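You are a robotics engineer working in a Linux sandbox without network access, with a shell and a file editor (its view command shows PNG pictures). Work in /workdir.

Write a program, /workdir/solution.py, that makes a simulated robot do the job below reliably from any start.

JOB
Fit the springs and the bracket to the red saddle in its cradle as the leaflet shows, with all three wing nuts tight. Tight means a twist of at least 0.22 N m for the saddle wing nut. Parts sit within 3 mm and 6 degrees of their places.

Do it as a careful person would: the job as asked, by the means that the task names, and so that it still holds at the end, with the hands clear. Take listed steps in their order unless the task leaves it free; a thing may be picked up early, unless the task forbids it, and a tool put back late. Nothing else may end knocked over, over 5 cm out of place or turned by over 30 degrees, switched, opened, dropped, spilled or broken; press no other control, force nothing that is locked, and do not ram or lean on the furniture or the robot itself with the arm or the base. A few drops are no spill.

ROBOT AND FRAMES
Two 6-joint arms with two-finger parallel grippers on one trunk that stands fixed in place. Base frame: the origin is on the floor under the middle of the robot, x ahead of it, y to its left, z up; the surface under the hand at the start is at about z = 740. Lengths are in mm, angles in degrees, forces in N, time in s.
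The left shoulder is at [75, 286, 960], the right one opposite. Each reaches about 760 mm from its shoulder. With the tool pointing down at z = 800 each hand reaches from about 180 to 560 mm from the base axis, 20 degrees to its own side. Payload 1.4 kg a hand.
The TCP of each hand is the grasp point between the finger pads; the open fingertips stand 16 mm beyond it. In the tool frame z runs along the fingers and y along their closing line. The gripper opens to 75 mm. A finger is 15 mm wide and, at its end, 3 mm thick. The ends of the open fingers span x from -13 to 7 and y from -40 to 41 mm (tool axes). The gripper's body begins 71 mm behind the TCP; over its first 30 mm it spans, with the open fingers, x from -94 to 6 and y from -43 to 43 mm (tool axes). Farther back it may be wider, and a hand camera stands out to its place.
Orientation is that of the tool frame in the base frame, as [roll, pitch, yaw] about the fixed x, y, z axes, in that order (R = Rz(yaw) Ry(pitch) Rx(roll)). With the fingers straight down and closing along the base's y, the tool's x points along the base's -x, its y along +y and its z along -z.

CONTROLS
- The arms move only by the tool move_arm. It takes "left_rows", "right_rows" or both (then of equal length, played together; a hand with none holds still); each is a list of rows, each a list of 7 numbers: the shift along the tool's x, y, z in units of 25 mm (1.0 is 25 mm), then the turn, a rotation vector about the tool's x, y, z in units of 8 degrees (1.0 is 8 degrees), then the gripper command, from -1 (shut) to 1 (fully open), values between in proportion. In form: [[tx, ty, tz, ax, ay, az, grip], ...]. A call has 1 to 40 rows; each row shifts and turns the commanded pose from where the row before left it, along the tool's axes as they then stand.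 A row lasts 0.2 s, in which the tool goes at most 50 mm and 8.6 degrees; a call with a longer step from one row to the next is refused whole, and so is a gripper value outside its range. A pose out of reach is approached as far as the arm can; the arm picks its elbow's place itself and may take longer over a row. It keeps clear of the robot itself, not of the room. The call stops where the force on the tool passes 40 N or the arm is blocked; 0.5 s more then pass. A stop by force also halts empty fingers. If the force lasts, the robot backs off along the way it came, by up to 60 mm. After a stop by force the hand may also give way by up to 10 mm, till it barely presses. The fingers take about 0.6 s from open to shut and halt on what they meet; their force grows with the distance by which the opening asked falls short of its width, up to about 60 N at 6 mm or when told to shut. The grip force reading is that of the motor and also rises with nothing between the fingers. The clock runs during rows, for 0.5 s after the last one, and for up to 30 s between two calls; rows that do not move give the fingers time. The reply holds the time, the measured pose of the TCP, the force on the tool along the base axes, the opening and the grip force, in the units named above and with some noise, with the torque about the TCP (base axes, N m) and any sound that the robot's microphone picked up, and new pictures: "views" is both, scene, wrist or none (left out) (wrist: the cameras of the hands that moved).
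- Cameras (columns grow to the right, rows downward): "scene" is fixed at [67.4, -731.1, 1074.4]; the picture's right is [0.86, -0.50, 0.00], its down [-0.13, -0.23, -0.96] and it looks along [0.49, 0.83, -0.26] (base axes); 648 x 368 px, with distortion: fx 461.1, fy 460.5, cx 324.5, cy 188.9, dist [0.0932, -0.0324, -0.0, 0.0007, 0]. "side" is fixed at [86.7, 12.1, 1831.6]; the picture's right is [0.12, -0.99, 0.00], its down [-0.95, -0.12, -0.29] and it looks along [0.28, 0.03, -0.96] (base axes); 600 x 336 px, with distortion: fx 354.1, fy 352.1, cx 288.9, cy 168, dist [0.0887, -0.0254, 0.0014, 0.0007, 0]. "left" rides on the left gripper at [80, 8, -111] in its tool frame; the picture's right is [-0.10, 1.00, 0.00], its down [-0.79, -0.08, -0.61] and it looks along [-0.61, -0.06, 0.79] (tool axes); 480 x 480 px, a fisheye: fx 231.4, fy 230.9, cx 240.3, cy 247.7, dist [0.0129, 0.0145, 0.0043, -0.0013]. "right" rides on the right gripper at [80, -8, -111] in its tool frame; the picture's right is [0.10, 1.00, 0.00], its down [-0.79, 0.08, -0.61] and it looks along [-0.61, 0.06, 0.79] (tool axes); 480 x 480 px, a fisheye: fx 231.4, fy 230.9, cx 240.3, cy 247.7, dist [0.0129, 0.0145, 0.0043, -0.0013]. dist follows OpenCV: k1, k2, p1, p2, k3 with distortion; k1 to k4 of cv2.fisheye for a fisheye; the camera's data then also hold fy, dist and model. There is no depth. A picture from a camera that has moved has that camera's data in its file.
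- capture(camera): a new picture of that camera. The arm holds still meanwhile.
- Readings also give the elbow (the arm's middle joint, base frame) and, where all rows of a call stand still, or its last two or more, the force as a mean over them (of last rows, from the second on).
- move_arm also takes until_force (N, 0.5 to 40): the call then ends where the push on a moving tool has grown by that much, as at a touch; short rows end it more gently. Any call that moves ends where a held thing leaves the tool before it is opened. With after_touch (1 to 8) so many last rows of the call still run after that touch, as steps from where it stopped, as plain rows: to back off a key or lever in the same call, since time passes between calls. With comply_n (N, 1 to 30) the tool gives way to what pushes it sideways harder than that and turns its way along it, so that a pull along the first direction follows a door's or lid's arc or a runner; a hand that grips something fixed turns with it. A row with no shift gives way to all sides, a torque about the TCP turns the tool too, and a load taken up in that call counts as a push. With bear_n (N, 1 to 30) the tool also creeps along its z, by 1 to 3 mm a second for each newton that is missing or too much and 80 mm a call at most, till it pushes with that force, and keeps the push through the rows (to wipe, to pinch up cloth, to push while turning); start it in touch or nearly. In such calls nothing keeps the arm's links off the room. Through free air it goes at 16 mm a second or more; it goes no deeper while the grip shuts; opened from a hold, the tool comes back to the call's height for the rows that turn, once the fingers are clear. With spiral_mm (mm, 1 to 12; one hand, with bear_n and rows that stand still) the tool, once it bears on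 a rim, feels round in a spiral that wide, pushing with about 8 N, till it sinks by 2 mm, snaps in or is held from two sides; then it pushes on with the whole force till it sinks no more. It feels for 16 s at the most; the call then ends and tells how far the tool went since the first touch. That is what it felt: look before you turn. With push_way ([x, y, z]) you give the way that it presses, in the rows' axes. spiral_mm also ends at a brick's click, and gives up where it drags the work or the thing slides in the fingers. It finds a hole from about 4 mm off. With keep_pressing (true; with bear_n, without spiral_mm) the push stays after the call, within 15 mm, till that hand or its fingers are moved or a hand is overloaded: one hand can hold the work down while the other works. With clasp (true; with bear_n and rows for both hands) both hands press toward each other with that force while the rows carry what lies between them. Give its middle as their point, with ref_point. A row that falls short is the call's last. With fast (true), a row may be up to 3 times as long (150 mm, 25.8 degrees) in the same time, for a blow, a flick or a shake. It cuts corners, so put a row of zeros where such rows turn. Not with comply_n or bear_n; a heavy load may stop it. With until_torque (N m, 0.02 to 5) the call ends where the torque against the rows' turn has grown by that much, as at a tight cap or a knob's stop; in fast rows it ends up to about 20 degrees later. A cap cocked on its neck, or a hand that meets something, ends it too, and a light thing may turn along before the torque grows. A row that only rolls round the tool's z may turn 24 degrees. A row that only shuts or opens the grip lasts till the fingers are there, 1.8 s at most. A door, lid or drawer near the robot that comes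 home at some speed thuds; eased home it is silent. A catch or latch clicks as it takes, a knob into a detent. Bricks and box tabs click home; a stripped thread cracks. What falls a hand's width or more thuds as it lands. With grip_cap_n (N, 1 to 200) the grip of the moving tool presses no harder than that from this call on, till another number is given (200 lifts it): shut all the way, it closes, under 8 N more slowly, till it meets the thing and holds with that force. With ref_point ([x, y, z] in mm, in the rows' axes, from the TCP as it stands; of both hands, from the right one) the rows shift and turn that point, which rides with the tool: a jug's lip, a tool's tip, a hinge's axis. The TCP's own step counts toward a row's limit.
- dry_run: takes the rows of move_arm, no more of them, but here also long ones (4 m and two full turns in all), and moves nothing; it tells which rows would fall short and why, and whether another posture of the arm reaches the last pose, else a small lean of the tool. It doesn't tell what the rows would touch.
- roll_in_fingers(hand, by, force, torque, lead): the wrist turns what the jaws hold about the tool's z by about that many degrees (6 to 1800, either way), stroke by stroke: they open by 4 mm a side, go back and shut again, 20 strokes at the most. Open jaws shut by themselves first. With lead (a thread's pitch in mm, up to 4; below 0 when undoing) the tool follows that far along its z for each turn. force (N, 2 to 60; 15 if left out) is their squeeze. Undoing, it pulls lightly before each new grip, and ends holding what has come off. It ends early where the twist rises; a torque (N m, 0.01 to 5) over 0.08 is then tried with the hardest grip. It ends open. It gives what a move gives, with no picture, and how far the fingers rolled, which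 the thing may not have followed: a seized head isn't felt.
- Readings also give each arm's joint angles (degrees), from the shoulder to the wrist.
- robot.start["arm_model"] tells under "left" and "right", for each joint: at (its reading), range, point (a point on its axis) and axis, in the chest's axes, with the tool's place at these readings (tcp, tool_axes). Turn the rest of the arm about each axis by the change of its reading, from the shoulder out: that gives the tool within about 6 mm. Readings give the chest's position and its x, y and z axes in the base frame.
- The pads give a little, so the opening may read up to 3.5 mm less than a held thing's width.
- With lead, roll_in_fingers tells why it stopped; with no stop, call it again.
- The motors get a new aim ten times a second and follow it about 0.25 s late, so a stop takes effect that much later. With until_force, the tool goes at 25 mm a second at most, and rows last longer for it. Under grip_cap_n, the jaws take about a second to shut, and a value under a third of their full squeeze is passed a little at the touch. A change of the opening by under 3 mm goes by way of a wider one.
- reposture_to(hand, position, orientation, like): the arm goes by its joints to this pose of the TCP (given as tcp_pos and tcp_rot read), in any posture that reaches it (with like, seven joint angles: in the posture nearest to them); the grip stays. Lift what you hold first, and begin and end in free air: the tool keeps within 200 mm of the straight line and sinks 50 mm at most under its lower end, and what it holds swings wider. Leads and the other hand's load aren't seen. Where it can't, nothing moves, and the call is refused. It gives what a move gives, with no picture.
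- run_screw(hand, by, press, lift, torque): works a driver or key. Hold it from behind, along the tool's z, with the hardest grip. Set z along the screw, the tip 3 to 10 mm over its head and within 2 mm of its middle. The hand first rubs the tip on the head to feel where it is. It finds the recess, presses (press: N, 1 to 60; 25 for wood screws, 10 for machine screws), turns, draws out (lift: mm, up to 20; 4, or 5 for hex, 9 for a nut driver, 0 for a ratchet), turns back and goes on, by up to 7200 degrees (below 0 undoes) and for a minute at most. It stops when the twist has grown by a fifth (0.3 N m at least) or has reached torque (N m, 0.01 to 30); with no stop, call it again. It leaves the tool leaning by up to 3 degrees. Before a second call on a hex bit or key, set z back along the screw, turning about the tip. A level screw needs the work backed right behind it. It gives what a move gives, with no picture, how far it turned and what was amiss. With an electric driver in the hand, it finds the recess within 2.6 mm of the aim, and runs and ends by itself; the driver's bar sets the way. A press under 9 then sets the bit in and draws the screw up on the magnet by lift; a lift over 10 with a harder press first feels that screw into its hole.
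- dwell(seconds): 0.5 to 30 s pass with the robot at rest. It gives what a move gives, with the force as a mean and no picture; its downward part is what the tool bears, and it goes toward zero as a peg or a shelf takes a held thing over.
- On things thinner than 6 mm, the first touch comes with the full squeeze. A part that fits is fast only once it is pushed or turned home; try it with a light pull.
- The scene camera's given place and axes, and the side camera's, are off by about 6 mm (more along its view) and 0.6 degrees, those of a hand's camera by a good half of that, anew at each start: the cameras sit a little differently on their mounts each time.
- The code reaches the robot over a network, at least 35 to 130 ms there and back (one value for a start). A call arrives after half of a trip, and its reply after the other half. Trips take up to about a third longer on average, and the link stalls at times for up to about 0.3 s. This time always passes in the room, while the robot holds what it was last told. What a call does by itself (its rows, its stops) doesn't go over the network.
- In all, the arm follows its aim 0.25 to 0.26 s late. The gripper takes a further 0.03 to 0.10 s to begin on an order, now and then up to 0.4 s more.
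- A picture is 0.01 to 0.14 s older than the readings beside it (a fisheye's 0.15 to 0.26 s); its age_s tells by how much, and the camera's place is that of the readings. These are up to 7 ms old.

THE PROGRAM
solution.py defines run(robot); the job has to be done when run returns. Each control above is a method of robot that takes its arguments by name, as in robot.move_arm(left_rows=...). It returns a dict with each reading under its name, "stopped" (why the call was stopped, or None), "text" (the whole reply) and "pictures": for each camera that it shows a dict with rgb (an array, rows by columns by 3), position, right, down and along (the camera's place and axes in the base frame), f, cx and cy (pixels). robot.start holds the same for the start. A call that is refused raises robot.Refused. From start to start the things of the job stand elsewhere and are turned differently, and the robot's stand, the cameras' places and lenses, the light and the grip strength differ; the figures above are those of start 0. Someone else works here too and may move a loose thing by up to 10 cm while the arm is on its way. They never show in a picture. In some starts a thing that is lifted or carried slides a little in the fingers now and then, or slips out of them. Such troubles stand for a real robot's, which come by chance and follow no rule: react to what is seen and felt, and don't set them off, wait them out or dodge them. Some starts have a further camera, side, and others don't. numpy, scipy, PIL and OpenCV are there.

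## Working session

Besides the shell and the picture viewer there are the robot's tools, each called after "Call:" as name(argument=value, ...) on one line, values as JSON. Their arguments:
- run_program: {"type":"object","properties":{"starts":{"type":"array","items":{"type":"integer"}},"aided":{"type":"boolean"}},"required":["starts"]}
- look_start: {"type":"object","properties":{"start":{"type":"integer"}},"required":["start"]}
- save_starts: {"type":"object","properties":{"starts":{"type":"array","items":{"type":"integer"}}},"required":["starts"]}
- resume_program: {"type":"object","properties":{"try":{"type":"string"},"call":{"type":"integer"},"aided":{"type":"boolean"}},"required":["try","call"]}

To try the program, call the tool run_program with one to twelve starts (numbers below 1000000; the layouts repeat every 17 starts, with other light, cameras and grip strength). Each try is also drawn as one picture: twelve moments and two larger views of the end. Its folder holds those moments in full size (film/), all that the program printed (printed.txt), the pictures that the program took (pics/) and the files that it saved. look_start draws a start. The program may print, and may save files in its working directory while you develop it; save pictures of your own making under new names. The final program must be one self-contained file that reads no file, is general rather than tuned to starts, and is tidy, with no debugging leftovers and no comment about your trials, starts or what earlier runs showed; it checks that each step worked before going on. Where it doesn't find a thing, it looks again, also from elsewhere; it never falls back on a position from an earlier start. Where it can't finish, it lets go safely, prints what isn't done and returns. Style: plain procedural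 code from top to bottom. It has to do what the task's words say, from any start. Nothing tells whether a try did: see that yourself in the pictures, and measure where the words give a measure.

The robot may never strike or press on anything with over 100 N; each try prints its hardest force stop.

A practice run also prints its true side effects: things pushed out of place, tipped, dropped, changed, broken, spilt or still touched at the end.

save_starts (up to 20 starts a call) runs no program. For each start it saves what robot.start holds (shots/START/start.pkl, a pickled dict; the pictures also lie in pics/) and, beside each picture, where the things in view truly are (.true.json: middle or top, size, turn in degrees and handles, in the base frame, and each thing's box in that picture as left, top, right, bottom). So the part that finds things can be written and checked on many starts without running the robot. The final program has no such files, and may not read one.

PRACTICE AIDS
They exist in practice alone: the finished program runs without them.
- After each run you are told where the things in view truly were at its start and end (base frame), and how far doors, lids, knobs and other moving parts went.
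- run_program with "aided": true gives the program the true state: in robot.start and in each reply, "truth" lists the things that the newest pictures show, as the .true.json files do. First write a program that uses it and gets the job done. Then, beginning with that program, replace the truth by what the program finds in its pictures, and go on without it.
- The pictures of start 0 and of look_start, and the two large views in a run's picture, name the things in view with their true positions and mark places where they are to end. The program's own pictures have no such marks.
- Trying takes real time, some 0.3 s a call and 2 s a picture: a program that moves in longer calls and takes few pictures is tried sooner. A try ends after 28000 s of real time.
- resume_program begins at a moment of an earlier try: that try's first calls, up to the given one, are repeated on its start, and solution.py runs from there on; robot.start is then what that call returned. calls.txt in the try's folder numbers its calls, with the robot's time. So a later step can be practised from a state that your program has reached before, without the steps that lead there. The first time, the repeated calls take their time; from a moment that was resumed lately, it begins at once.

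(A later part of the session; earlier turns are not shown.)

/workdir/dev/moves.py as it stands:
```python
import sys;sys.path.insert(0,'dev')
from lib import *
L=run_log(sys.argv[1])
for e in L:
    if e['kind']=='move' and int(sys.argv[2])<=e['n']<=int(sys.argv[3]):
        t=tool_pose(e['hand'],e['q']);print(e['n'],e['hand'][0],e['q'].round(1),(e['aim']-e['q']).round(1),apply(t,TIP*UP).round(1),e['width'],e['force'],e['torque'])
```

View /workdir/tmp/a.png

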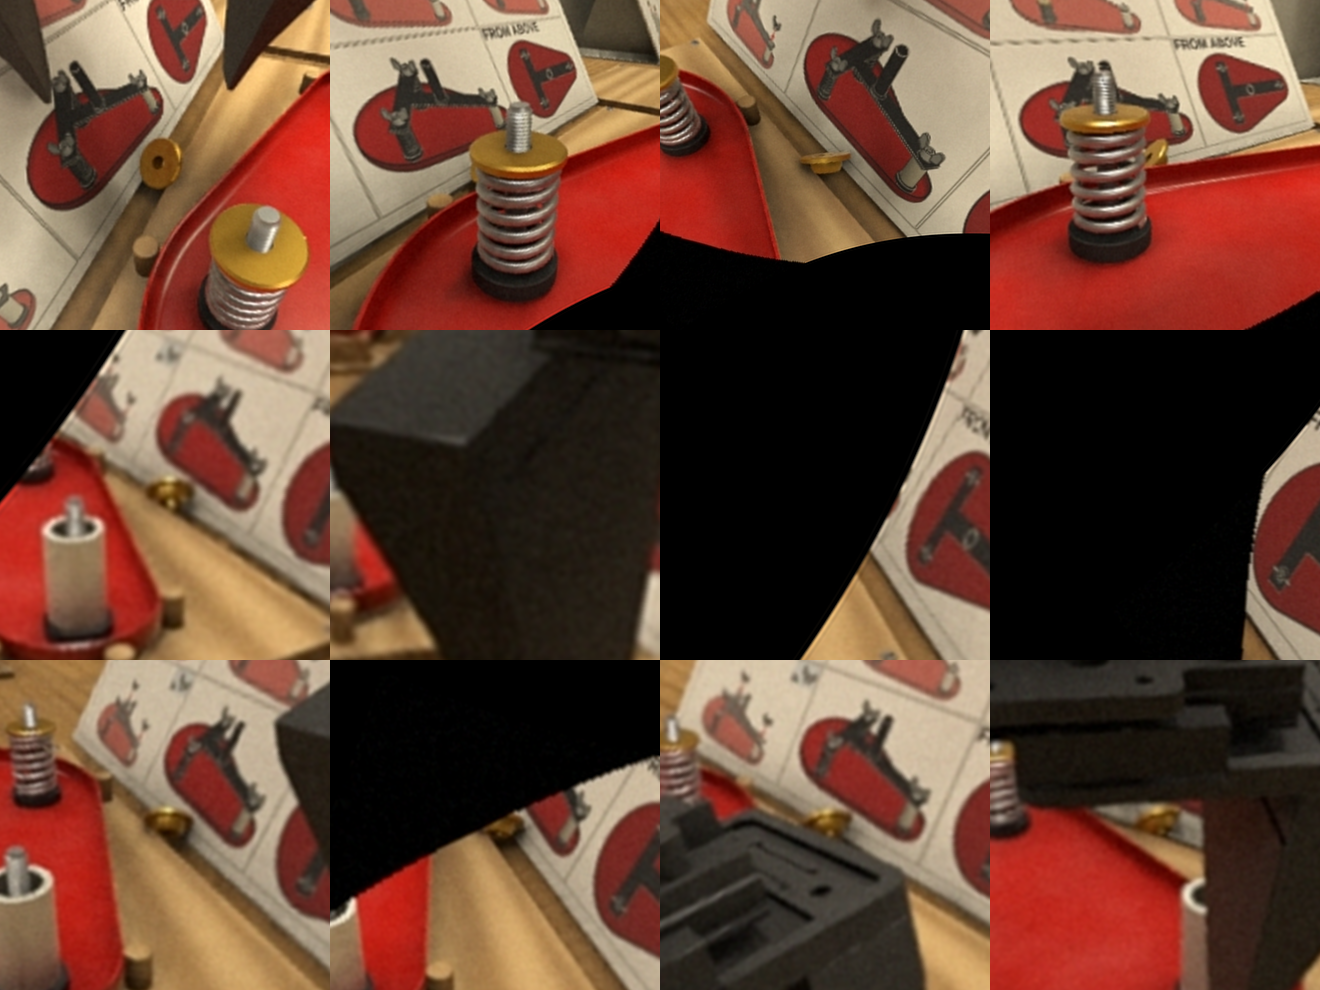

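```bash
cd /workdir; awk '$1>="[1" ' runs/019_start274/log.txt | grep -n "" | sed -n 16,150p | grep -v "saddle\|PLAN" | cut -c1-170
```

```text
17:[68 181]   spot pad [ 0.55 -0.32  0.01] [ 0. -0.  0.] sup 0.79 TRUE [-1, 1, -1] z740 t0/0
18:[73 188]   down [1.41 0.1  1.01] [-1.3  1.7  6.6] trim [-0.02  0.09 -0.18  0.06 -0.03  0.11]
19:[75 190]   shut 30.70 32 [ 2.23 -0.11  1.12] [ 0.6 -0.2  2.2]
20:[76 192]   lifted [-0.27  0.23 28.58] [ 1.  -0.1 -0.4] 30.70
21:[77 192]   spot pad [-0.16 -0.09  0.15] [ 0. -0. -0.] sup 0.58 TRUE [-1, 1, 0] z768 t0/1
22:[77 192] PUT ON pad 0 4.35 [-14.86  55.72  55.43  48.67   3.86   4.94]
23:[80 200]   spot pad [ 0.24  0.7  -0.28] [ 0.  0. -0.] sup 0.65 TRUE [-1, -2, -1] z827 t23/24
25:[83 204]   landed [ 5.55  0.65 -1.27] [-0.9  0.7  1.5] trim [-0.09 -0.11 -0.22  0.12  0.04  0.03]
26:[84 211]   pulled in [-0.63 -1.29 -2.25] [4.46 2.36 0.7 ] 1.20
27:[85 213]   level [-0.38 -0.06 -6.6 ] [-0.2  0.1  1. ]
28:[86 215]   sunk [ -0.86   0.04 -15.53] [ 1.3 -0.3  0.2]
29:[87 218]   lowered [ 0.25 -0.03  2.76] [-1.   0.3  0.3] 30.70
30:[88 222]   rubbed [-0.53 -1.12  0.7 ] [-2.3  0.8  1.2] 30.70
31:[89 224]   lowered [ 0.42 -0.75  0.83] [-1.5  1.   0.4] 30.70
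35:[97 236]   seat pad [ 0.33 -0.16 -0.93] tilt 1.19 sup 0.68 TRUE [0, -3, -1] z758 t0/0
36:[97 236] FITTED pad 0 1.80 TRUE [0, -3, -1] z758 t0/0
38:[100 251]   spot pad [-0.59  0.49 -0.18] [ 0.  0. -0.] sup 0.90 TRUE [-5, -1, 0] z749 t0/0
39:[104 257]   down [-0.16  0.09 -0.57] [ 0.9 -0.1  5.3] trim [ 0.06  0.35 -0.44  0.24 -0.06 -0.04]
40:[106 259]   shut 29.60 32 [-1.5  -0.25  0.61] [-0.3 -1.3  2.4]
41:[107 261]   lifted [ 0.27  0.3  24.96] [-0.1  0.3  0.2] 29.60
42:[108 261]   spot pad [-0.26 -0.28 -0.27] [0. 0. 0.] sup 0.63 TRUE [-4, 0, -1] z771 t1/0
43:[108 261] PUT ON pad 1 1.23 [50.88 66.44 33.41 46.84  0.78  0.28]
44:[110 272] STOPPED stopped in row 8 (right hand): the arm was blocked; the commanded pose is now the measured one
45:[113 274]   spot pad [0.01 0.03 0.06] [-0.  0. -0.] sup 0.64 TRUE [-5, -3, 5] z832 t2/0
47:[114 275] TEXT right hand out of reach, approached as far as the arm can: row 1 (row 1: joint 3 at its end (1 is at the shoulder); short by 7.0 mm and 4.0 degrees)
48:[116 277] TEXT right hand out of reach, approached as far as the arm can: row 1 (row 1: joint 3 at its end (1 is at the shoulder); short by 23.0 mm and 7.0 degrees)
49:[118 279] TEXT right hand out of reach, approached as far as the arm can: row 1 (row 1: joint 3 at its end (1 is at the shoulder); short by 20.0 mm and 6.0 degrees)
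50:[120 281] TEXT right hand out of reach, approached as far as the arm can: row 1 (row 1: joint 3 at its end (1 is at the shoulder); short by 17.0 mm and 6.0 degrees)
51:[122 283] TEXT right hand out of reach, approached as far as the arm can: row 1 (row 1: joint 3 at its end (1 is at the shoulder); short by 17.0 mm and 6.0 degrees)
52:[124 285] TEXT right hand out of reach, approached as far as the arm can: row 1 (row 1: joint 3 at its end (1 is at the shoulder); short by 11.0 mm and 3.0 degrees)
53:[126 286] TEXT right hand out of reach, approached as far as the arm can: row 1 (row 1: joint 3 at its end (1 is at the shoulder); short by 10.0 mm and 5.0 degrees)
54:[128 288] TEXT right hand out of reach, approached as far as the arm can: row 1 (row 1: joint 3 at its end (1 is at the shoulder); short by 11.0 mm and 3.0 degrees)
55:[130 290] TEXT right hand out of reach, approached as far as the arm can: row 1 (row 1: joint 3 at its end (1 is at the shoulder); short by 4.0 mm and 1.0 degrees)
56:[131 291]   high [23.35 24.82 80.32]
57:[132 292] TEXT right hand out of reach, approached as far as the arm can: row 1 (row 1: joint 3 at its end (1 is at the shoulder); short by 13.0 mm and 3.0 degrees)
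58:[134 294] TEXT right hand out of reach, approached as far as the arm can: row 1 (row 1: joint 3 at its end (1 is at the shoulder); short by 16.0 mm and 3.0 degrees)
59:[136 296] TEXT right hand out of reach, approached as far as the arm can: row 1 (row 1: joint 3 at its end (1 is at the shoulder); short by 8.0 mm and 2.0 degrees)
60:[138 298] TEXT right hand out of reach, approached as far as the arm can: row 1 (row 1: joint 3 at its end (1 is at the shoulder); short by 10.0 mm and 2.0 degrees)
61:[140 300] TEXT right hand out of reach, approached as far as the arm can: row 1 (row 1: joint 3 at its end (1 is at the shoulder); short by 11.0 mm and 1.0 degrees)
62:[142 302] TEXT right hand out of reach, approached as far as the arm can: row 1 (row 1: joint 3 at its end (1 is at the shoulder); short by 10.0 mm and 1.0 degrees)
63:[144 304] TEXT right hand out of reach, approached as far as the arm can: row 1 (row 1: joint 3 at its end (1 is at the shoulder); short by 8.0 mm and 1.0 degrees)
64:[146 306] TEXT right hand out of reach, approached as far as the arm can: row 1 (row 1: joint 3 at its end (1 is at the shoulder); short by 8.0 mm and 1.0 degrees)
65:[148 308] TEXT right hand out of reach, approached as far as the arm can: row 2 (row 2: joint 3 at its end (1 is at the shoulder); short by 4.0 mm and 0.0 degrees)
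66:[149 309]   high [ 24.97  45.55 143.01]
67:[149 309]   landed [-50.93 -10.2  143.01] [ 0.2 -0.4  0.5] trim [ 0.84 -1.    1.   -1.   -1.    0.16]
68:[150 310] TEXT right hand out of reach, approached as far as the arm can: row 1 (row 1: joint 3 at its end (1 is at the shoulder); short by 22.0 mm and 2.0 degrees)
69:[151 311]   pulled in [-50.52  -9.84 140.94] [ 0.27 -0.17  0.3 ] 1.20
70:[152 312] TEXT right hand out of reach, approached as far as the arm can: row 1 (row 1: joint 3 at its end (1 is at the shoulder); short by 48.0 mm and 4.0 degrees)
71:[153 313]   level [-52.69 -10.63 169.22] [0.4 0.8 3. ]
72:[153 313]   RETRY
73:[155 315] TEXT right hand out of reach, approached as far as the arm can: row 2 (row 2: joint 3 at its end (1 is at the shoulder); short by 6.0 mm and 0.0 degrees)
74:[157 317] TEXT right hand out of reach, approached as far as the arm can: row 1 (row 1: joint 3 at its end (1 is at the shoulder); short by 7.0 mm and 1.0 degrees)
75:[160 319]   spot pad [-0.07  0.06  0.11] [-0.  0. -0.] sup 0.77 TRUE [-5, -8, -4] z993 t25/25
77:[161 320] TEXT right hand out of reach, approached as far as the arm can: row 1 (row 1: joint 3 at its end (1 is at the shoulder); short by 5.0 mm and 1.0 degrees)
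78:[163 322] TEXT right hand out of reach, approached as far as the arm can: row 1 (row 1: joint 3 at its end (1 is at the shoulder); short by 4.0 mm and 0.0 degrees)
79:[165 324] TEXT right hand out of reach, approached as far as the arm can: row 1 (row 1: joint 3 at its end (1 is at the shoulder); short by 10.0 mm and 2.0 degrees)
80:[167 326] TEXT right hand out of reach, approached as far as the arm can: row 1 (row 1: joint 3 at its end (1 is at the shoulder); short by 15.0 mm and 2.0 degrees)
81:[169 328] TEXT right hand out of reach, approached as far as the arm can: row 1 (row 1: joint 3 at its end (1 is at the shoulder); short by 7.0 mm and 1.0 degrees)
82:[171 330] TEXT right hand out of reach, approached as far as the arm can: row 1 (row 1: joint 3 at its end (1 is at the shoulder); short by 10.0 mm and 2.0 degrees)
83:[173 332] TEXT right hand out of reach, approached as far as the arm can: row 1 (row 1: joint 3 at its end (1 is at the shoulder); short by 10.0 mm and 2.0 degrees)
84:[175 334] TEXT right hand out of reach, approached as far as the arm can: row 1 (row 1: joint 3 at its end (1 is at the shoulder); short by 17.0 mm and 3.0 degrees)
85:[177 336] TEXT right hand out of reach, approached as far as the arm can: row 3 (row 3: joint 3 at its end (1 is at the shoulder); short by 4.0 mm and 0.0 degrees)
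86:[178 337]   high [ 37.67  39.8  260.67]
87:[179 338] TEXT right hand out of reach, approached as far as the arm can: row 1 (row 1: joint 3 at its end (1 is at the shoulder); short by 16.0 mm and 3.0 degrees)
88:[181 340] TEXT right hand out of reach, approached as far as the arm can: row 1 (row 1: joint 3 at its end (1 is at the shoulder); short by 11.0 mm and 2.0 degrees)
89:[183 342] TEXT right hand out of reach, approached as far as the arm can: row 1 (row 1: joint 3 at its end (1 is at the shoulder); short by 9.0 mm and 2.0 degrees)
90:[185 344] TEXT right hand out of reach, approached as far as the arm can: row 1 (row 1: joint 3 at its end (1 is at the shoulder); short by 11.0 mm and 2.0 degrees)
91:[187 346] TEXT right hand out of reach, approached as far as the arm can: row 1 (row 1: joint 3 at its end (1 is at the shoulder); short by 8.0 mm and 2.0 degrees)
92:[189 348] TEXT right hand out of reach, approached as far as the arm can: row 1 (row 1: joint 3 at its end (1 is at the shoulder); short by 7.0 mm and 1.0 degrees)
93:[191 350] TEXT right hand out of reach, approached as far as the arm can: row 1 (row 1: joint 3 at its end (1 is at the shoulder); short by 8.0 mm and 2.0 degrees)
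94:[193 352] TEXT right hand out of reach, approached as far as the arm can: row 1 (row 1: joint 3 at its end (1 is at the shoulder); short by 7.0 mm and 1.0 degrees)
95:[195 354] TEXT right hand out of reach, approached as far as the arm can: row 2 (row 2: joint 3 at its end (1 is at the shoulder); short by 4.0 mm and 0.0 degrees)
96:[196 355]   high [ 21.31  47.81 309.57]
97:[196 355]   landed [-50.31 -14.46 309.57] [-1.2 -1.1 -2.6] trim [ 1.   -1.    1.   -1.   -0.76 -0.73]
98:[197 362]   pulled in [ 14.79 -16.99 271.92] [0.11 0.49 1.4 ] 0
99:[198 364]   level [112.21  -7.13 198.63] [ 0.2  0.2 -0.7]
100:[198 364]   RETRY
101:[200 375] STOPPED stopped in row 40 (right hand): the arm was blocked; the commanded pose is now the measured one
102:[204 383]   spot pad [0.18 0.07 0.33] [-0. -0. -0.] sup 0.68 TRUE [-4, -5, -1] z871 t5/5
104:[214 422]   high [21.83 23.9  58.02]
105:[224 463]   high [19.1  27.06 55.6 ]
106:[224 463]   landed [-33.    -2.79  55.6 ] [-0.1  0.2 -0.9] trim [ 0.21 -1.    1.   -1.   -0.43 -0.53]
107:[225 470]   pulled in [-33.04  -2.95  56.23] [ 0.06  0.7  -0.8 ] 2.50
108:[226 472]   level [11.94 -1.06 29.53] [ 0.  -0.5 -0.5]
109:[226 472]   RETRY
110:[229 475] TEXT right hand out of reach, approached as far as the arm can: row 1 (row 1: joint 3 at its end (1 is at the shoulder); short by 12.0 mm and 6.0 degrees)
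111:[232 478]   spot pad [ 0.12 -0.43 -0.46] [-0.  0.  0.] sup 0.73 TRUE [-7, -8, -1] z860 t1/0
113:[233 479] TEXT right hand out of reach, approached as far as the arm can: row 1 (row 1: joint 3 at its end (1 is at the shoulder); short by 11.0 mm and 5.0 degrees)
114:[235 481] TEXT right hand out of reach, approached as far as the arm can: row 1 (row 1: joint 3 at its end (1 is at the shoulder); short by 6.0 mm and 5.0 degrees)
115:[237 483] TEXT right hand out of reach, approached as far as the arm can: row 1 (row 1: joint 3 at its end (1 is at the shoulder); short by 5.0 mm and 5.0 degrees)
116:[239 484] TEXT right hand out of reach, approached as far as the arm can: row 1 (row 1: joint 3 at its end (1 is at the shoulder); short by 19.0 mm and 6.0 degrees)
117:[241 486] TEXT right hand out of reach, approached as far as the arm can: row 1 (row 1: joint 3 at its end (1 is at the shoulder); short by 4.0 mm and 4.0 degrees)
118:[243 488] TEXT right hand out of reach, approached as far as the arm can: row 1 (row 1: joint 3 at its end (1 is at the shoulder); short by 2.0 mm and 4.0 degrees)
119:[245 490] TEXT right hand out of reach, approached as far as the arm can: row 1 (row 1: joint 3 at its end (1 is at the shoulder); short by 3.0 mm and 3.0 degrees)
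120:[247 492] TEXT right hand out of reach, approached as far as the arm can: row 1 (row 1: joint 3 at its end (1 is at the shoulder); short by 5.0 mm and 3.0 degrees)
121:[249 494] TEXT right hand out of reach, approached as far as the arm can: row 1 (row 1: joint 3 at its end (1 is at the shoulder); short by 9.0 mm and 2.0 degrees)
122:[250 495]   high [ 12.75  16.89 107.75]
123:[251 496] TEXT right hand out of reach, approached as far as the arm can: row 1 (row 1: joint 3 at its end (1 is at the shoulder); short by 11.0 mm and 3.0 degrees)
124:[253 498] TEXT right hand out of reach, approached as far as the arm can: row 1 (row 1: joint 3 at its end (1 is at the shoulder); short by 14.0 mm and 4.0 degrees)
125:[255 500] TEXT right hand out of reach, approached as far as the arm can: row 1 (row 1: joint 3 at its end (1 is at the shoulder); short by 12.0 mm and 3.0 degrees)
126:[257 501] TEXT right hand out of reach, approached as far as the arm can: row 1 (row 1: joint 3 at its end (1 is at the shoulder); short by 6.0 mm and 3.0 degrees)
127:[259 503] TEXT right hand out of reach, approached as far as the arm can: row 1 (row 1: joint 3 at its end (1 is at the shoulder); short by 8.0 mm and 2.0 degrees)
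128:[261 505] TEXT right hand out of reach, approached as far as the arm can: row 1 (row 1: joint 3 at its end (1 is at the shoulder); short by 5.0 mm and 1.0 degrees)
129:[263 507] TEXT right hand out of reach, approached as far as the arm can: row 1 (row 1: joint 3 at its end (1 is at the shoulder); short by 5.0 mm and 1.0 degrees)
130:[265 509] TEXT right hand out of reach, approached as far as the arm can: row 1 (row 1: joint 3 at its end (1 is at the shoulder); short by 3.0 mm and 2.0 degrees)
131:[267 511] TEXT right hand out of reach, approached as far as the arm can: row 2 (row 2: joint 3 at its end (1 is at the shoulder); short by 4.0 mm and 0.0 degrees)
132:[268 512]   high [ 22.49  28.58 147.7 ]
133:[268 512]   landed [-36.35  -1.18 147.7 ] [ 0.4 -1.3  0. ] trim [ 0.63 -1.    1.   -1.    0.98  1.  ]
134:[269 513] TEXT right hand out of reach, approached as far as the arm can: row 1 (row 1: joint 3 at its end (1 is at the shoulder); short by 14.0 mm and 3.0 degrees)
135:[270 514]   pulled in [-31.67  -0.62 154.55] [-2.62 -0.77  0.9 ] 1.20
136:[271 515] TEXT right hand out of reach, approached as far as the arm can: row 1 (row 1: joint 3 at its end (1 is at the shoulder); short by 34.0 mm and 5.0 degrees)
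137:[272 516]   level [-34.31  -0.59 159.26] [-0.8 -1.3 -1.9]
138:[272 516]   RETRY
139:[274 518] TEXT right hand out of reach, approached as far as the arm can: row 2 (row 2: joint 3 at its end (1 is at the shoulder); short by 7.0 mm and 0.0 degrees)
140:[276 520] TEXT right hand out of reach, approached as far as the arm can: row 1 (row 1: joint 3 at its end (1 is at the shoulder); short by 9.0 mm and 3.0 degrees)
141:[279 523]   spot pad [-0.17  0.25  0.44] [-0.  0. -0.] sup 0.66 TRUE [-4, -4, -4] z981 t21/21
143:[280 524] TEXT right hand out of reach, approached as far as the arm can: row 1 (row 1: joint 3 at its end (1 is at the shoulder); short by 7.0 mm and 1.0 degrees)
144:[282 526] TEXT right hand out of reach, approached as far as the arm can: row 1 (row 1: joint 3 at its end (1 is at the shoulder); short by 10.0 mm and 2.0 degrees)
145:[284 527] TEXT right hand out of reach, approached as far as the arm can: row 1 (row 1: joint 3 at its end (1 is at the shoulder); short by 7.0 mm and 2.0 degrees)
146:[286 529] TEXT right hand out of reach, approached as far as the arm can: row 1 (row 1: joint 3 at its end (1 is at the shoulder); short by 7.0 mm and 2.0 degrees)
147:[288 531] TEXT right hand out of reach, approached as far as the arm can: row 1 (row 1: joint 3 at its end (1 is at the shoulder); short by 6.0 mm and 2.0 degrees)
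148:[290 533] TEXT right hand out of reach, approached as far as the arm can: row 1 (row 1: joint 3 at its end (1 is at the shoulder); short by 5.0 mm and 2.0 degrees)
149:[292 535] TEXT right hand out of reach, approached as far as the arm can: row 1 (row 1: joint 3 at its end (1 is at the shoulder); short by 9.0 mm and 1.0 degrees)
150:[294 537] TEXT right hand out of reach, approached as far as the arm can: row 1 (row 1: joint 3 at its end (1 is at the shoulder); short by 9.0 mm and 2.0 degrees)
```

```bash
cd /workdir; export OMP_NUM_THREADS=1 OPENBLAS_NUM_THREADS=1; cat src/50_motion.py; python dev/moves.py 019_start274 97 120 | cut -c1-220; grep -n "STOPPED" runs/019*/log.txt runs/017*/log.txt | grep -v "torque\|left the tool" | cut -c1-150; grep -c "out of reach" runs/01[579]*/log.txt | grep -v ":0"
```

```text
# ---------------------------------------------------------------- moving an arm
# "aim" is the commanded posture. A moving joint trails it by FRICTION degrees; a joint that is
# held back pushes with STIFFNESS N m for each further degree.

FRICTION = np.array([0.3, 0.55, 0.38, 0.33, 0.33, 0.33])
STIFFNESS = np.radians([80.0, 80, 80, 10, 10, 10])
PARKED = {"left": np.array([35.0, -10, 95, 75, 0, 0]), "right": np.array([-35.0, -10, 95, 75, 0, 0])}
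STRETCHED_ELBOW = 45.0
# The hand's outermost points, and how far they have to stay from the plinth and from the arm's own middle line.
HAND_CORNERS = np.array([(x, side * y, z) for x, y, z in ((80, 6, -129), (-81, 45, -59), (-4, 31, -2), (-5, 47, -54))
                         for side in (-1, 1)])
PLINTH_BERTH, ARM_BERTH = 36.0, 72.0


def take_readings(reply):
    for hand in HANDS:
        axes = Rotation.from_euler("xyz", reply[hand + "_tcp_rot"], degrees=True).as_matrix()
        arms[hand].update(q=inverse(hand, (np.array(reply[hand + "_tcp_pos"]), axes)),
                          angles=list(reply[hand + "_joint angles"]), width=reply[hand + "_gripper_width"],
                          force=np.array(reply[hand + "_wrist_force"]), torque=np.array(reply[hand + "_wrist_torque"]))


def joints(hand):
    arm = arms[hand]
    return arm["q"] - arm["error"][12:18] * arm["slack"]


def tool_pose(hand, q=None):
    return true_tool(hand, joints(hand) if q is None else q, 0, arms[hand]["error"])


def rigid_postures(hand, poses):
    """The joint angles for a pose or a stack of them, if the joints didn't flex."""
    error = arms[hand]["error"]
    stand = true_stand(hand, error)
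    return inverse(hand, (local(stand, poses[0]), stand[1].T @ poses[1])) - error[:6]


def posture(hand, pose):
    """The joint angles that truly put the tool at this pose."""
    flex, q = arms[hand]["error"][6:12], rigid_postures(hand, pose)
    return q - flex * gravity_torque(hand, q - flex * gravity_torque(hand, q))


def body_gap(q):
    """For a stack of postures: how much nearer the hand may come to the robot's own body."""
    pitch = np.cumsum(q[:, 1:4], axis=1) - [0, ELBOW_BEND, 0]
    links = np.sin(np.radians(pitch[..., None] + [0, 0, 90])) * [1, 0, 1]
    tool = Rotation.from_euler("YXZ", np.c_[pitch[:, 2], q[:, 4:]], degrees=True).as_matrix()
    points = ([UPPER_ARM, FOREARM, WRIST] @ links)[:, None] + (TOOL + HAND_CORNERS) @ np.swapaxes(tool, 1, 2)
    off_upper_arm = points - np.maximum((points * links[:, :1]).sum(2, keepdims=True), 0) * links[:, :1]
    out, side, up = np.moveaxis(points + [SHOULDER, 0, 0], 2, 0)
    arm = np.minimum(np.linalg.norm(off_upper_arm, axis=2), np.linalg.norm([out, side, np.maximum(up, 0)], axis=0))
    ahead = out * np.cos(np.radians(q[:, :1])) - side * np.sin(np.radians(q[:, :1]))
    x, _, z = BASE["left"]
    plinth = np.hypot(np.maximum(x + ahead - PLINTH_FRONT, 0), np.maximum(z + up - PLINTH_TOP, 0))
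    return np.minimum(arm - ARM_BERTH, plinth - PLINTH_BERTH).min(1)


def joint_room(hand, poses):
    """For a stack of poses: about how many degrees the joints are from their limits and the hand from the body."""
    q = rigid_postures(hand, poses)
    room = np.minimum(q - JOINT_LOW, JOINT_HIGH - q).min(1)
    folded = (room > 0) & (q[:, 2] > 100)
    if folded.any():
        room[folded] = np.minimum(room[folded], body_gap(q[folded]) / 1.5)
    return room


def set_aim(robot, hand, q):
    """Command this posture outright: rows are relative, so the aim drifts a little with each move."""
    arm = arms[hand]
    position, axes = forward(hand, np.clip(q, JOINT_LOW, JOINT_HIGH))
    arm.update(aim=q, moves=0)
    with suppress(robot.Refused):
        take_readings(robot.reposture_to(hand=hand, position=position.tolist(), like=arm["angles"],
                                         orientation=Rotation.from_matrix(axes).as_euler("xyz", degrees=True).tolist()))
        arm["aim"] = np.clip(q, JOINT_LOW, JOINT_HIGH)


def track_slack(arm, start, aims):
    """Follow each motor through its backlash, on its way from start to where it is read now."""
    motors = [start]
    for aim in aims:
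        motors.append(np.clip(motors[-1], aim - FRICTION / 2, aim + FRICTION / 2))
    steps = np.diff(motors, axis=0)
    shares = np.abs(steps) + 1e-6
    for step in steps + (arm["q"] - motors[-1]) * shares / shares.sum(0):
        arm["slack"] = np.clip(arm["slack"] + step / np.maximum(arm["error"][12:18], 0.02), -1, 1)


def play(robot, hand, path, opening=None, **options):
    """Command the postures of the path, one row each, with more rows where a step is too long."""
    arm = arms[hand]
    arm["opening"] = arm["opening"] if opening is None else opening
    grip = float(np.clip(2 * arm["opening"] / FULL_OPENING - 1, -1, 1))
    rows, aims, pose, todo = [], [arm["aim"]], forward(hand, arm["aim"]), list(path)
    while todo:
        following = forward(hand, todo[0])
        shift, turn = local(pose, following[0]), rotvec(pose[1].T @ following[1])
        pieces = int(max(np.linalg.norm(shift) / 49, np.linalg.norm(turn) / 8.5)) + 1
        if pieces > 1:
            todo[:1] = np.linspace(aims[-1], todo[0], pieces + 1)[1:]
            continue
        rows.append([float(v) for v in (*shift / 25, *turn / 8, grip)])
        aims.append(todo.pop(0))
        pose = following
    for first in range(0, len(rows), 40):
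        start = arm["q"]
        reply = robot.move_arm(**{hand + "_rows": rows[first:first + 40]}, **options)
        take_readings(reply)
        if reply["stopped"] or "out of reach" in reply["text"]:
            set_aim(robot, hand, arm["q"])
            return False
        track_slack(arm, start, aims[first + 1:first + 41])
        arm.update(aim=aims[min(first + 40, len(rows))], moves=arm["moves"] + 1)
    return True


def set_fingers(robot, hand, opening, **options):
    play(robot, hand, [arms[hand]["aim"]] * 2, opening, **options)
    return arms[hand]["width"]


def jacobian(hand, q, point=np.zeros(3)):
    """How far a point of the tool goes for one radian of each joint."""
    tool, points, axes = chain(hand, q)
    return np.cross(axes, apply(tool, point) - points)


def working_point(hand):
    """The point, in the tool's frame, at which the hand pushes: the held part's hole, or the fingertips."""
    held = arms[hand]["held"]
    return apply(held["hold"], hole_of(held["kind"])) if held else TIP * UP


def leaning(hand, q, force):
    """How far the joints' aims have to lead for the hand to bear its load and push with this force."""
    torque, held = jacobian(hand, q, working_point(hand)) @ force, arms[hand]["held"]
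    if held:
        torque += WEIGHTS.get(held["kind"], 0) * jacobian(hand, q, held["hold"][0])[:, 2]
    return arms[hand]["trim"] + torque / 1000 / STIFFNESS


def follow(robot, hand, poses, push=np.zeros(3), opening=None, **options):
    """Take the tool through the poses, one row each, with each joint's aim leading by its friction.
    push is the force for the tool to exert, throughout or at each pose."""
    trailing, path = joints(hand), []
    for pose, force in zip(poses, np.broadcast_to(push, (len(poses), 3))):
        q = posture(hand, pose)
        trailing = np.clip(trailing, q - 0.3, q + 0.3)
        path.append(q + FRICTION * np.tanh((q - trailing) / 0.12) + leaning(hand, q, force))
    return play(robot, hand, np.clip(path, JOINT_LOW - 2, JOINT_HIGH + 2), opening, **options)


def straight(start, goal, speed):
    """Poses along a straight line, slowing down toward its end."""
    shift, turn = goal[0] - start[0], rotvec(goal[1] @ start[1].T)
    count = int(max(np.linalg.norm(shift), 2 * np.linalg.norm(turn)) / (0.13 * speed)) + 2
    return [(start[0] + t * shift, rot(t * turn) @ start[1]) for t in np.sin(np.linspace(0, np.pi / 2, count + 1)[1:])]


def glide(robot, hand, goal, speed=50.0, **options):
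    return follow(robot, hand, straight(tool_pose(hand), goal, speed), **options)


def retrim(hand, goal):
    """Trim the joints' aims by what they have fallen short of a pose in free air."""
    arms[hand]["trim"] = np.clip(arms[hand]["trim"] + 0.5 * (posture(hand, goal) - joints(hand)), -1, 1)


def settle(robot, hand, goal, within=1.0):
    """Glide to a pose in free air, again and again till the hand is so near it."""
    point = working_point(hand)
    for _ in range(4):
        glide(robot, hand, goal, 40)
        retrim(hand, goal)
        if np.linalg.norm((apply(goal, point) - apply(tool_pose(hand), point))[:2]) < within:
            break


def relax(robot, hand, push=np.zeros(3), opening=None):
    """Stay in place, and push with no more than this force."""
    return play(robot, hand, [arms[hand]["q"] + leaning(hand, arms[hand]["q"], push)] * 2, opening)


def take_picture(robot, hand):
    arm = arms[hand]
    if arm["q"][2] < STRETCHED_ELBOW:
        take_readings(robot.dwell(seconds=1))
    shot = robot.capture(camera=hand)["pictures"][hand]
    return make_picture(hand, shot, arm["q"], arm["slack"], arm["width"])


@cache
def tool_points(width):
    """Points on the ends of the fingers, and points on the rest of the hand and its camera."""
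    heights, front, back, thick = np.array(FINGER_SECTIONS[::-1]).T

    def fingers(levels, spacing):
        return [(x, side * (width / 2 + y), z) for z in levels for side in (-1, 1)
                for rear in [np.interp(z, heights, back)] for y in (0, np.interp(z, heights, thick))
                for x in np.linspace(rear, np.interp(z, heights, front), int((6 - rear) / spacing) + 2)]

    body = [(x, y, z) for x in np.linspace(-94, 8, 6) for y in np.linspace(-50, 50, 6) for z in (-68, -100)]
    camera = [(80 + 19 * np.sin(a), y, -111 + 19 * np.cos(a)) for a in np.arange(-1.2, 3, 0.6) for y in (-18, 0, 18)]
    bar = [(x, y, -125) for x in (20, 40, 60) for y in (-15, 15)]
    return np.array(fingers((TIP, 12, 7, 1, -6, -14), 5)), np.array(fingers((-28, -44, -60), 18) + body + camera + bar)


def height_over(poses, points, heights):
    """For a stack of tool poses: the least height of these points of the tool over a height map."""
    places = poses[0][:, None] + points @ np.swapaxes(poses[1], 1, 2)
    return (places[..., 2] - height_at(places, heights)).min(1)


def clearance(poses, width):
    """For a stack of tool poses: the least height of the fingers' ends over the things on the bench,
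    and that of the rest of the hand."""
    ends, rest = tool_points(width)
    return height_over(poses, ends, bench["near"]), height_over(poses, rest, bench["wide"])


def stack(poses):
    return np.array([pose[0] for pose in poses]), np.array([pose[1] for pose in poses])


def raised(hand, q, by):
    """The posture with the hand lifted from the shoulder by about so much. A folded arm also opens."""
    points = chain(hand, q)[1]
    lift, opens = np.degrees(by / np.linalg.norm(points[3] - points[1])), np.interp(q[2], [115, 145], [0, 0.6])
    return np.clip(q + lift * np.array([0, opens / 2 - 1, -opens, 0.8 + opens / 2, 0, 0]), JOINT_LOW, JOINT_HIGH)


def route(hand, goal, width):
    """The corners of the lowest path to the posture that stays well clear of the things on the bench
    and of the robot's body."""
    start, held = arms[hand]["aim"], arms[hand]["held"]
    ends, rest = tool_points(width)
    points = np.vstack([ends[::3], rest] + ([apply(held["hold"], skin(held["kind"], 8))] if held else []))

    def shortfall(a, b, margin=None):
        path = np.linspace(a, b, int(np.abs(b - a).max() / 1.5) + 2)
        over, beside = height_over(stack([tool_pose(hand, q) for q in path]), points, bench["wide"]), body_gap(path)
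        margin = margin or min(over[0] - 2, 12)
        return max(margin - over.min(), 0) + 3 * max(min(body_gap(np.array([start, goal])).min() - 1, 4) - beside.min(), 0)

    lifts = (0, 25, 50, 80, 120, 170)
    ways_out = [[raised(hand, q, by) for by in lifts] for q in (start, goal)]
    dips = [[shortfall(ways[0], way) for way in ways] for ways in ways_out]
    best = None
    for first, second in sorted(np.ndindex(len(lifts), len(lifts)), key=sum):
        corners = [start, ways_out[0][first], ways_out[1][second], goal]
        lack = shortfall(*corners[1:3], min(12 + np.abs(goal - start).max(), 32)) + dips[0][first] + dips[1][second]
        if best is None or lack < best[0] - 1:
            best = lack, corners
        if lack == 0:
            break
    return best[1]


def paced(hand, corners):
    """Rows that speed up and slow down smoothly from each corner to the next."""
    path = []
    for a, b in zip(corners, corners[1:]):
        length = max(np.abs(b - a).max() / 5.5, np.linalg.norm(forward(hand, b)[0] - forward(hand, a)[0]) / 35)
        length *= np.interp(min(a[2], b[2]), [JOINT_LOW[2], STRETCHED_ELBOW], [2.5, 1])
        if length > 0.01:
            steps = np.minimum(np.hanning(int(length) + 4)[1:-1], 0.6)
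            path += list(a + np.outer(np.cumsum(steps) / steps.sum(), b - a))
    return path + [corners[-1]] * 2


def travel(robot, hand, goal, opening=None):
    """Go to a posture through free air, after the other arm has made room. Returns whether it got there."""
    other = HANDS[hand == "left"]
    for _ in range(2):
        if np.abs(arms[other]["aim"] - PARKED[other]).max() > 3:
            play(robot, other, paced(other, route(other, PARKED[other], arms[other]["width"])))
    if arms[hand]["moves"] > 12:
        set_aim(robot, hand, arms[hand]["aim"])
    corners = route(hand, goal, max(arms[hand]["width"], opening or 0))
    return play(robot, hand, paced(hand, corners), opening)


98 l [34.6 -9.8 95.1 74.2 -0.5 -0.4] [ 0.4 -0.2 -0.1  0.8  0.5  0.4] [ 267.3  456.4 1047.7] 74.8 [ 1.  -0.5  0.8] [ 0.03 -0.05  0.03]
99 r [18.8 52.2 69.4 30.8 17.2 34.9] [ 0.2  0.8 -0.5 -0.4  0.4  0.1] [ 596.2 -159.   790.2] 46.0 [-1.4 -0.7  0.9] [0.   0.03 0.  ]
101 r [19.2 54.4 71.1 26.8 17.8 35.3] [ 0.2  0.8 -0.2 -0.1  0.2  0.1] [ 596.6 -156.7  766.5] 46.0 [ 1.  -0.2 -0.3] [0.   0.01 0.04]
102 r [19.2 54.9 71.4 25.7 17.7 35. ] [ 0.1  1.1 -0.8  0.  -0.2 -0.2] [ 598.  -156.2  761.5] 46.0 [-1.6 -0.7  1. ] [0. 0. 0.]
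103 r [19.2 56.1 71.3 25.  17.7 35.2] [ 0.1  1.2  0.2 -0.9 -0.2  0.2] [ 597.  -156.4  751.5] 46.1 [-1.8 -0.2  2.8] [-0.04  0.06  0.04]
104 r [19.3 56.4 70.9 25.3 17.7 35.2] [ 0.   1.6  1.1 -0.1 -0.5 -0.1] [ 597.2 -155.5  750.7] 45.9 [ 0.9 -0.1  5.3] [0.13 0.05 0.04]
105 r [19.3 56.5 70.3 26.7 17.7 35.2] [ 0.1  0.8  0.4 -0.4 -0.3 -0.1] [ 594.5 -157.   751.3] 46.0 [-4.1 -2.   2.2] [0.01 0.   0.03]
106 r [19.3 56.5 70.3 26.4 17.7 35.2] [ 0.1  0.8  0.5 -0.2 -0.3 -0.1] [ 595.7 -155.8  751.8] 29.6 [-0.3 -1.3  2.4] [0.02 0.03 0.02]
107 r [19.  54.3 68.8 29.7 17.6 35. ] [ 0.  -1.1 -0.1  0.3 -0.2 -0.2] [ 598.4 -157.8  776.4] 29.6 [-0.1  0.3  0.2] [ 0.01 -0.02 -0.06]
109 r [50.7 74.9 13.7 60.8  1.   0.4] [ 0.1 -2.1  0.5 -1.2 -0.3 -0.2] [454.9 144.9 833.8] 29.6 [ 0.6  0.  -0.7] [-0.01  0.02 -0.02]
111 r [50.7 66.8 27.5 48.9  1.1  0.6] [ 0.1  2.1  0.4  1.3  0.  -0. ] [467.  161.1 853.2] 29.6 [-0.2  0.1  1.2] [ 0.02 -0.01 -0.03]
115 r [50.7 68.8 24.9 51.2  1.1  0.6] [0.  1.1 0.9 0.5 0.1 0. ] [464.4 157.7 844.7] 29.6 [2.8 3.1 2.5] [0.03 0.   0.  ]
117 r [50.8 70.  24.  51.8  1.1  0.6] [-0.1  0.5  1.1  0.2  0.1  0. ] [462.8 156.4 836.2] 29.6 [1.4 1.9 4.8] [ 0.17 -0.12  0.02]
119 r [50.8 70.4 22.7 52.9  1.2  0.6] [ 0.   0.2  1.1 -0.4 -0.  -0. ] [462.9 155.5 838.6] 29.6 [ 0.  -0.6 -0.6] [0.03 0.04 0.01]
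runs/019_start274/log.txt:44:[110 272] STOPPED stopped in row 8 (right hand): the arm was blocked; the commanded pose is now the measured one
runs/019_start274/log.txt:101:[200 375] STOPPED stopped in row 40 (right hand): the arm was blocked; the commanded pose is now the measured one
runs/019_start274/log.txt:165:[317 568] STOPPED stopped in row 9 (right hand): the arm was blocked; the commanded pose is now the measured one
runs/019_start274/log.txt:168:[319 571] STOPPED stopped in row 2 (right hand): the arm was blocked; the commanded pose is now the measured one
runs/017_start266/log.txt:415:[828 1766] STOPPED stopped in row 1 (left hand): the force on the tool passed its limit at 40 N (the readings are from a
runs/015_start241/log.txt:104
runs/015_start248/log.txt:77
runs/019_start274/log.txt:81
```

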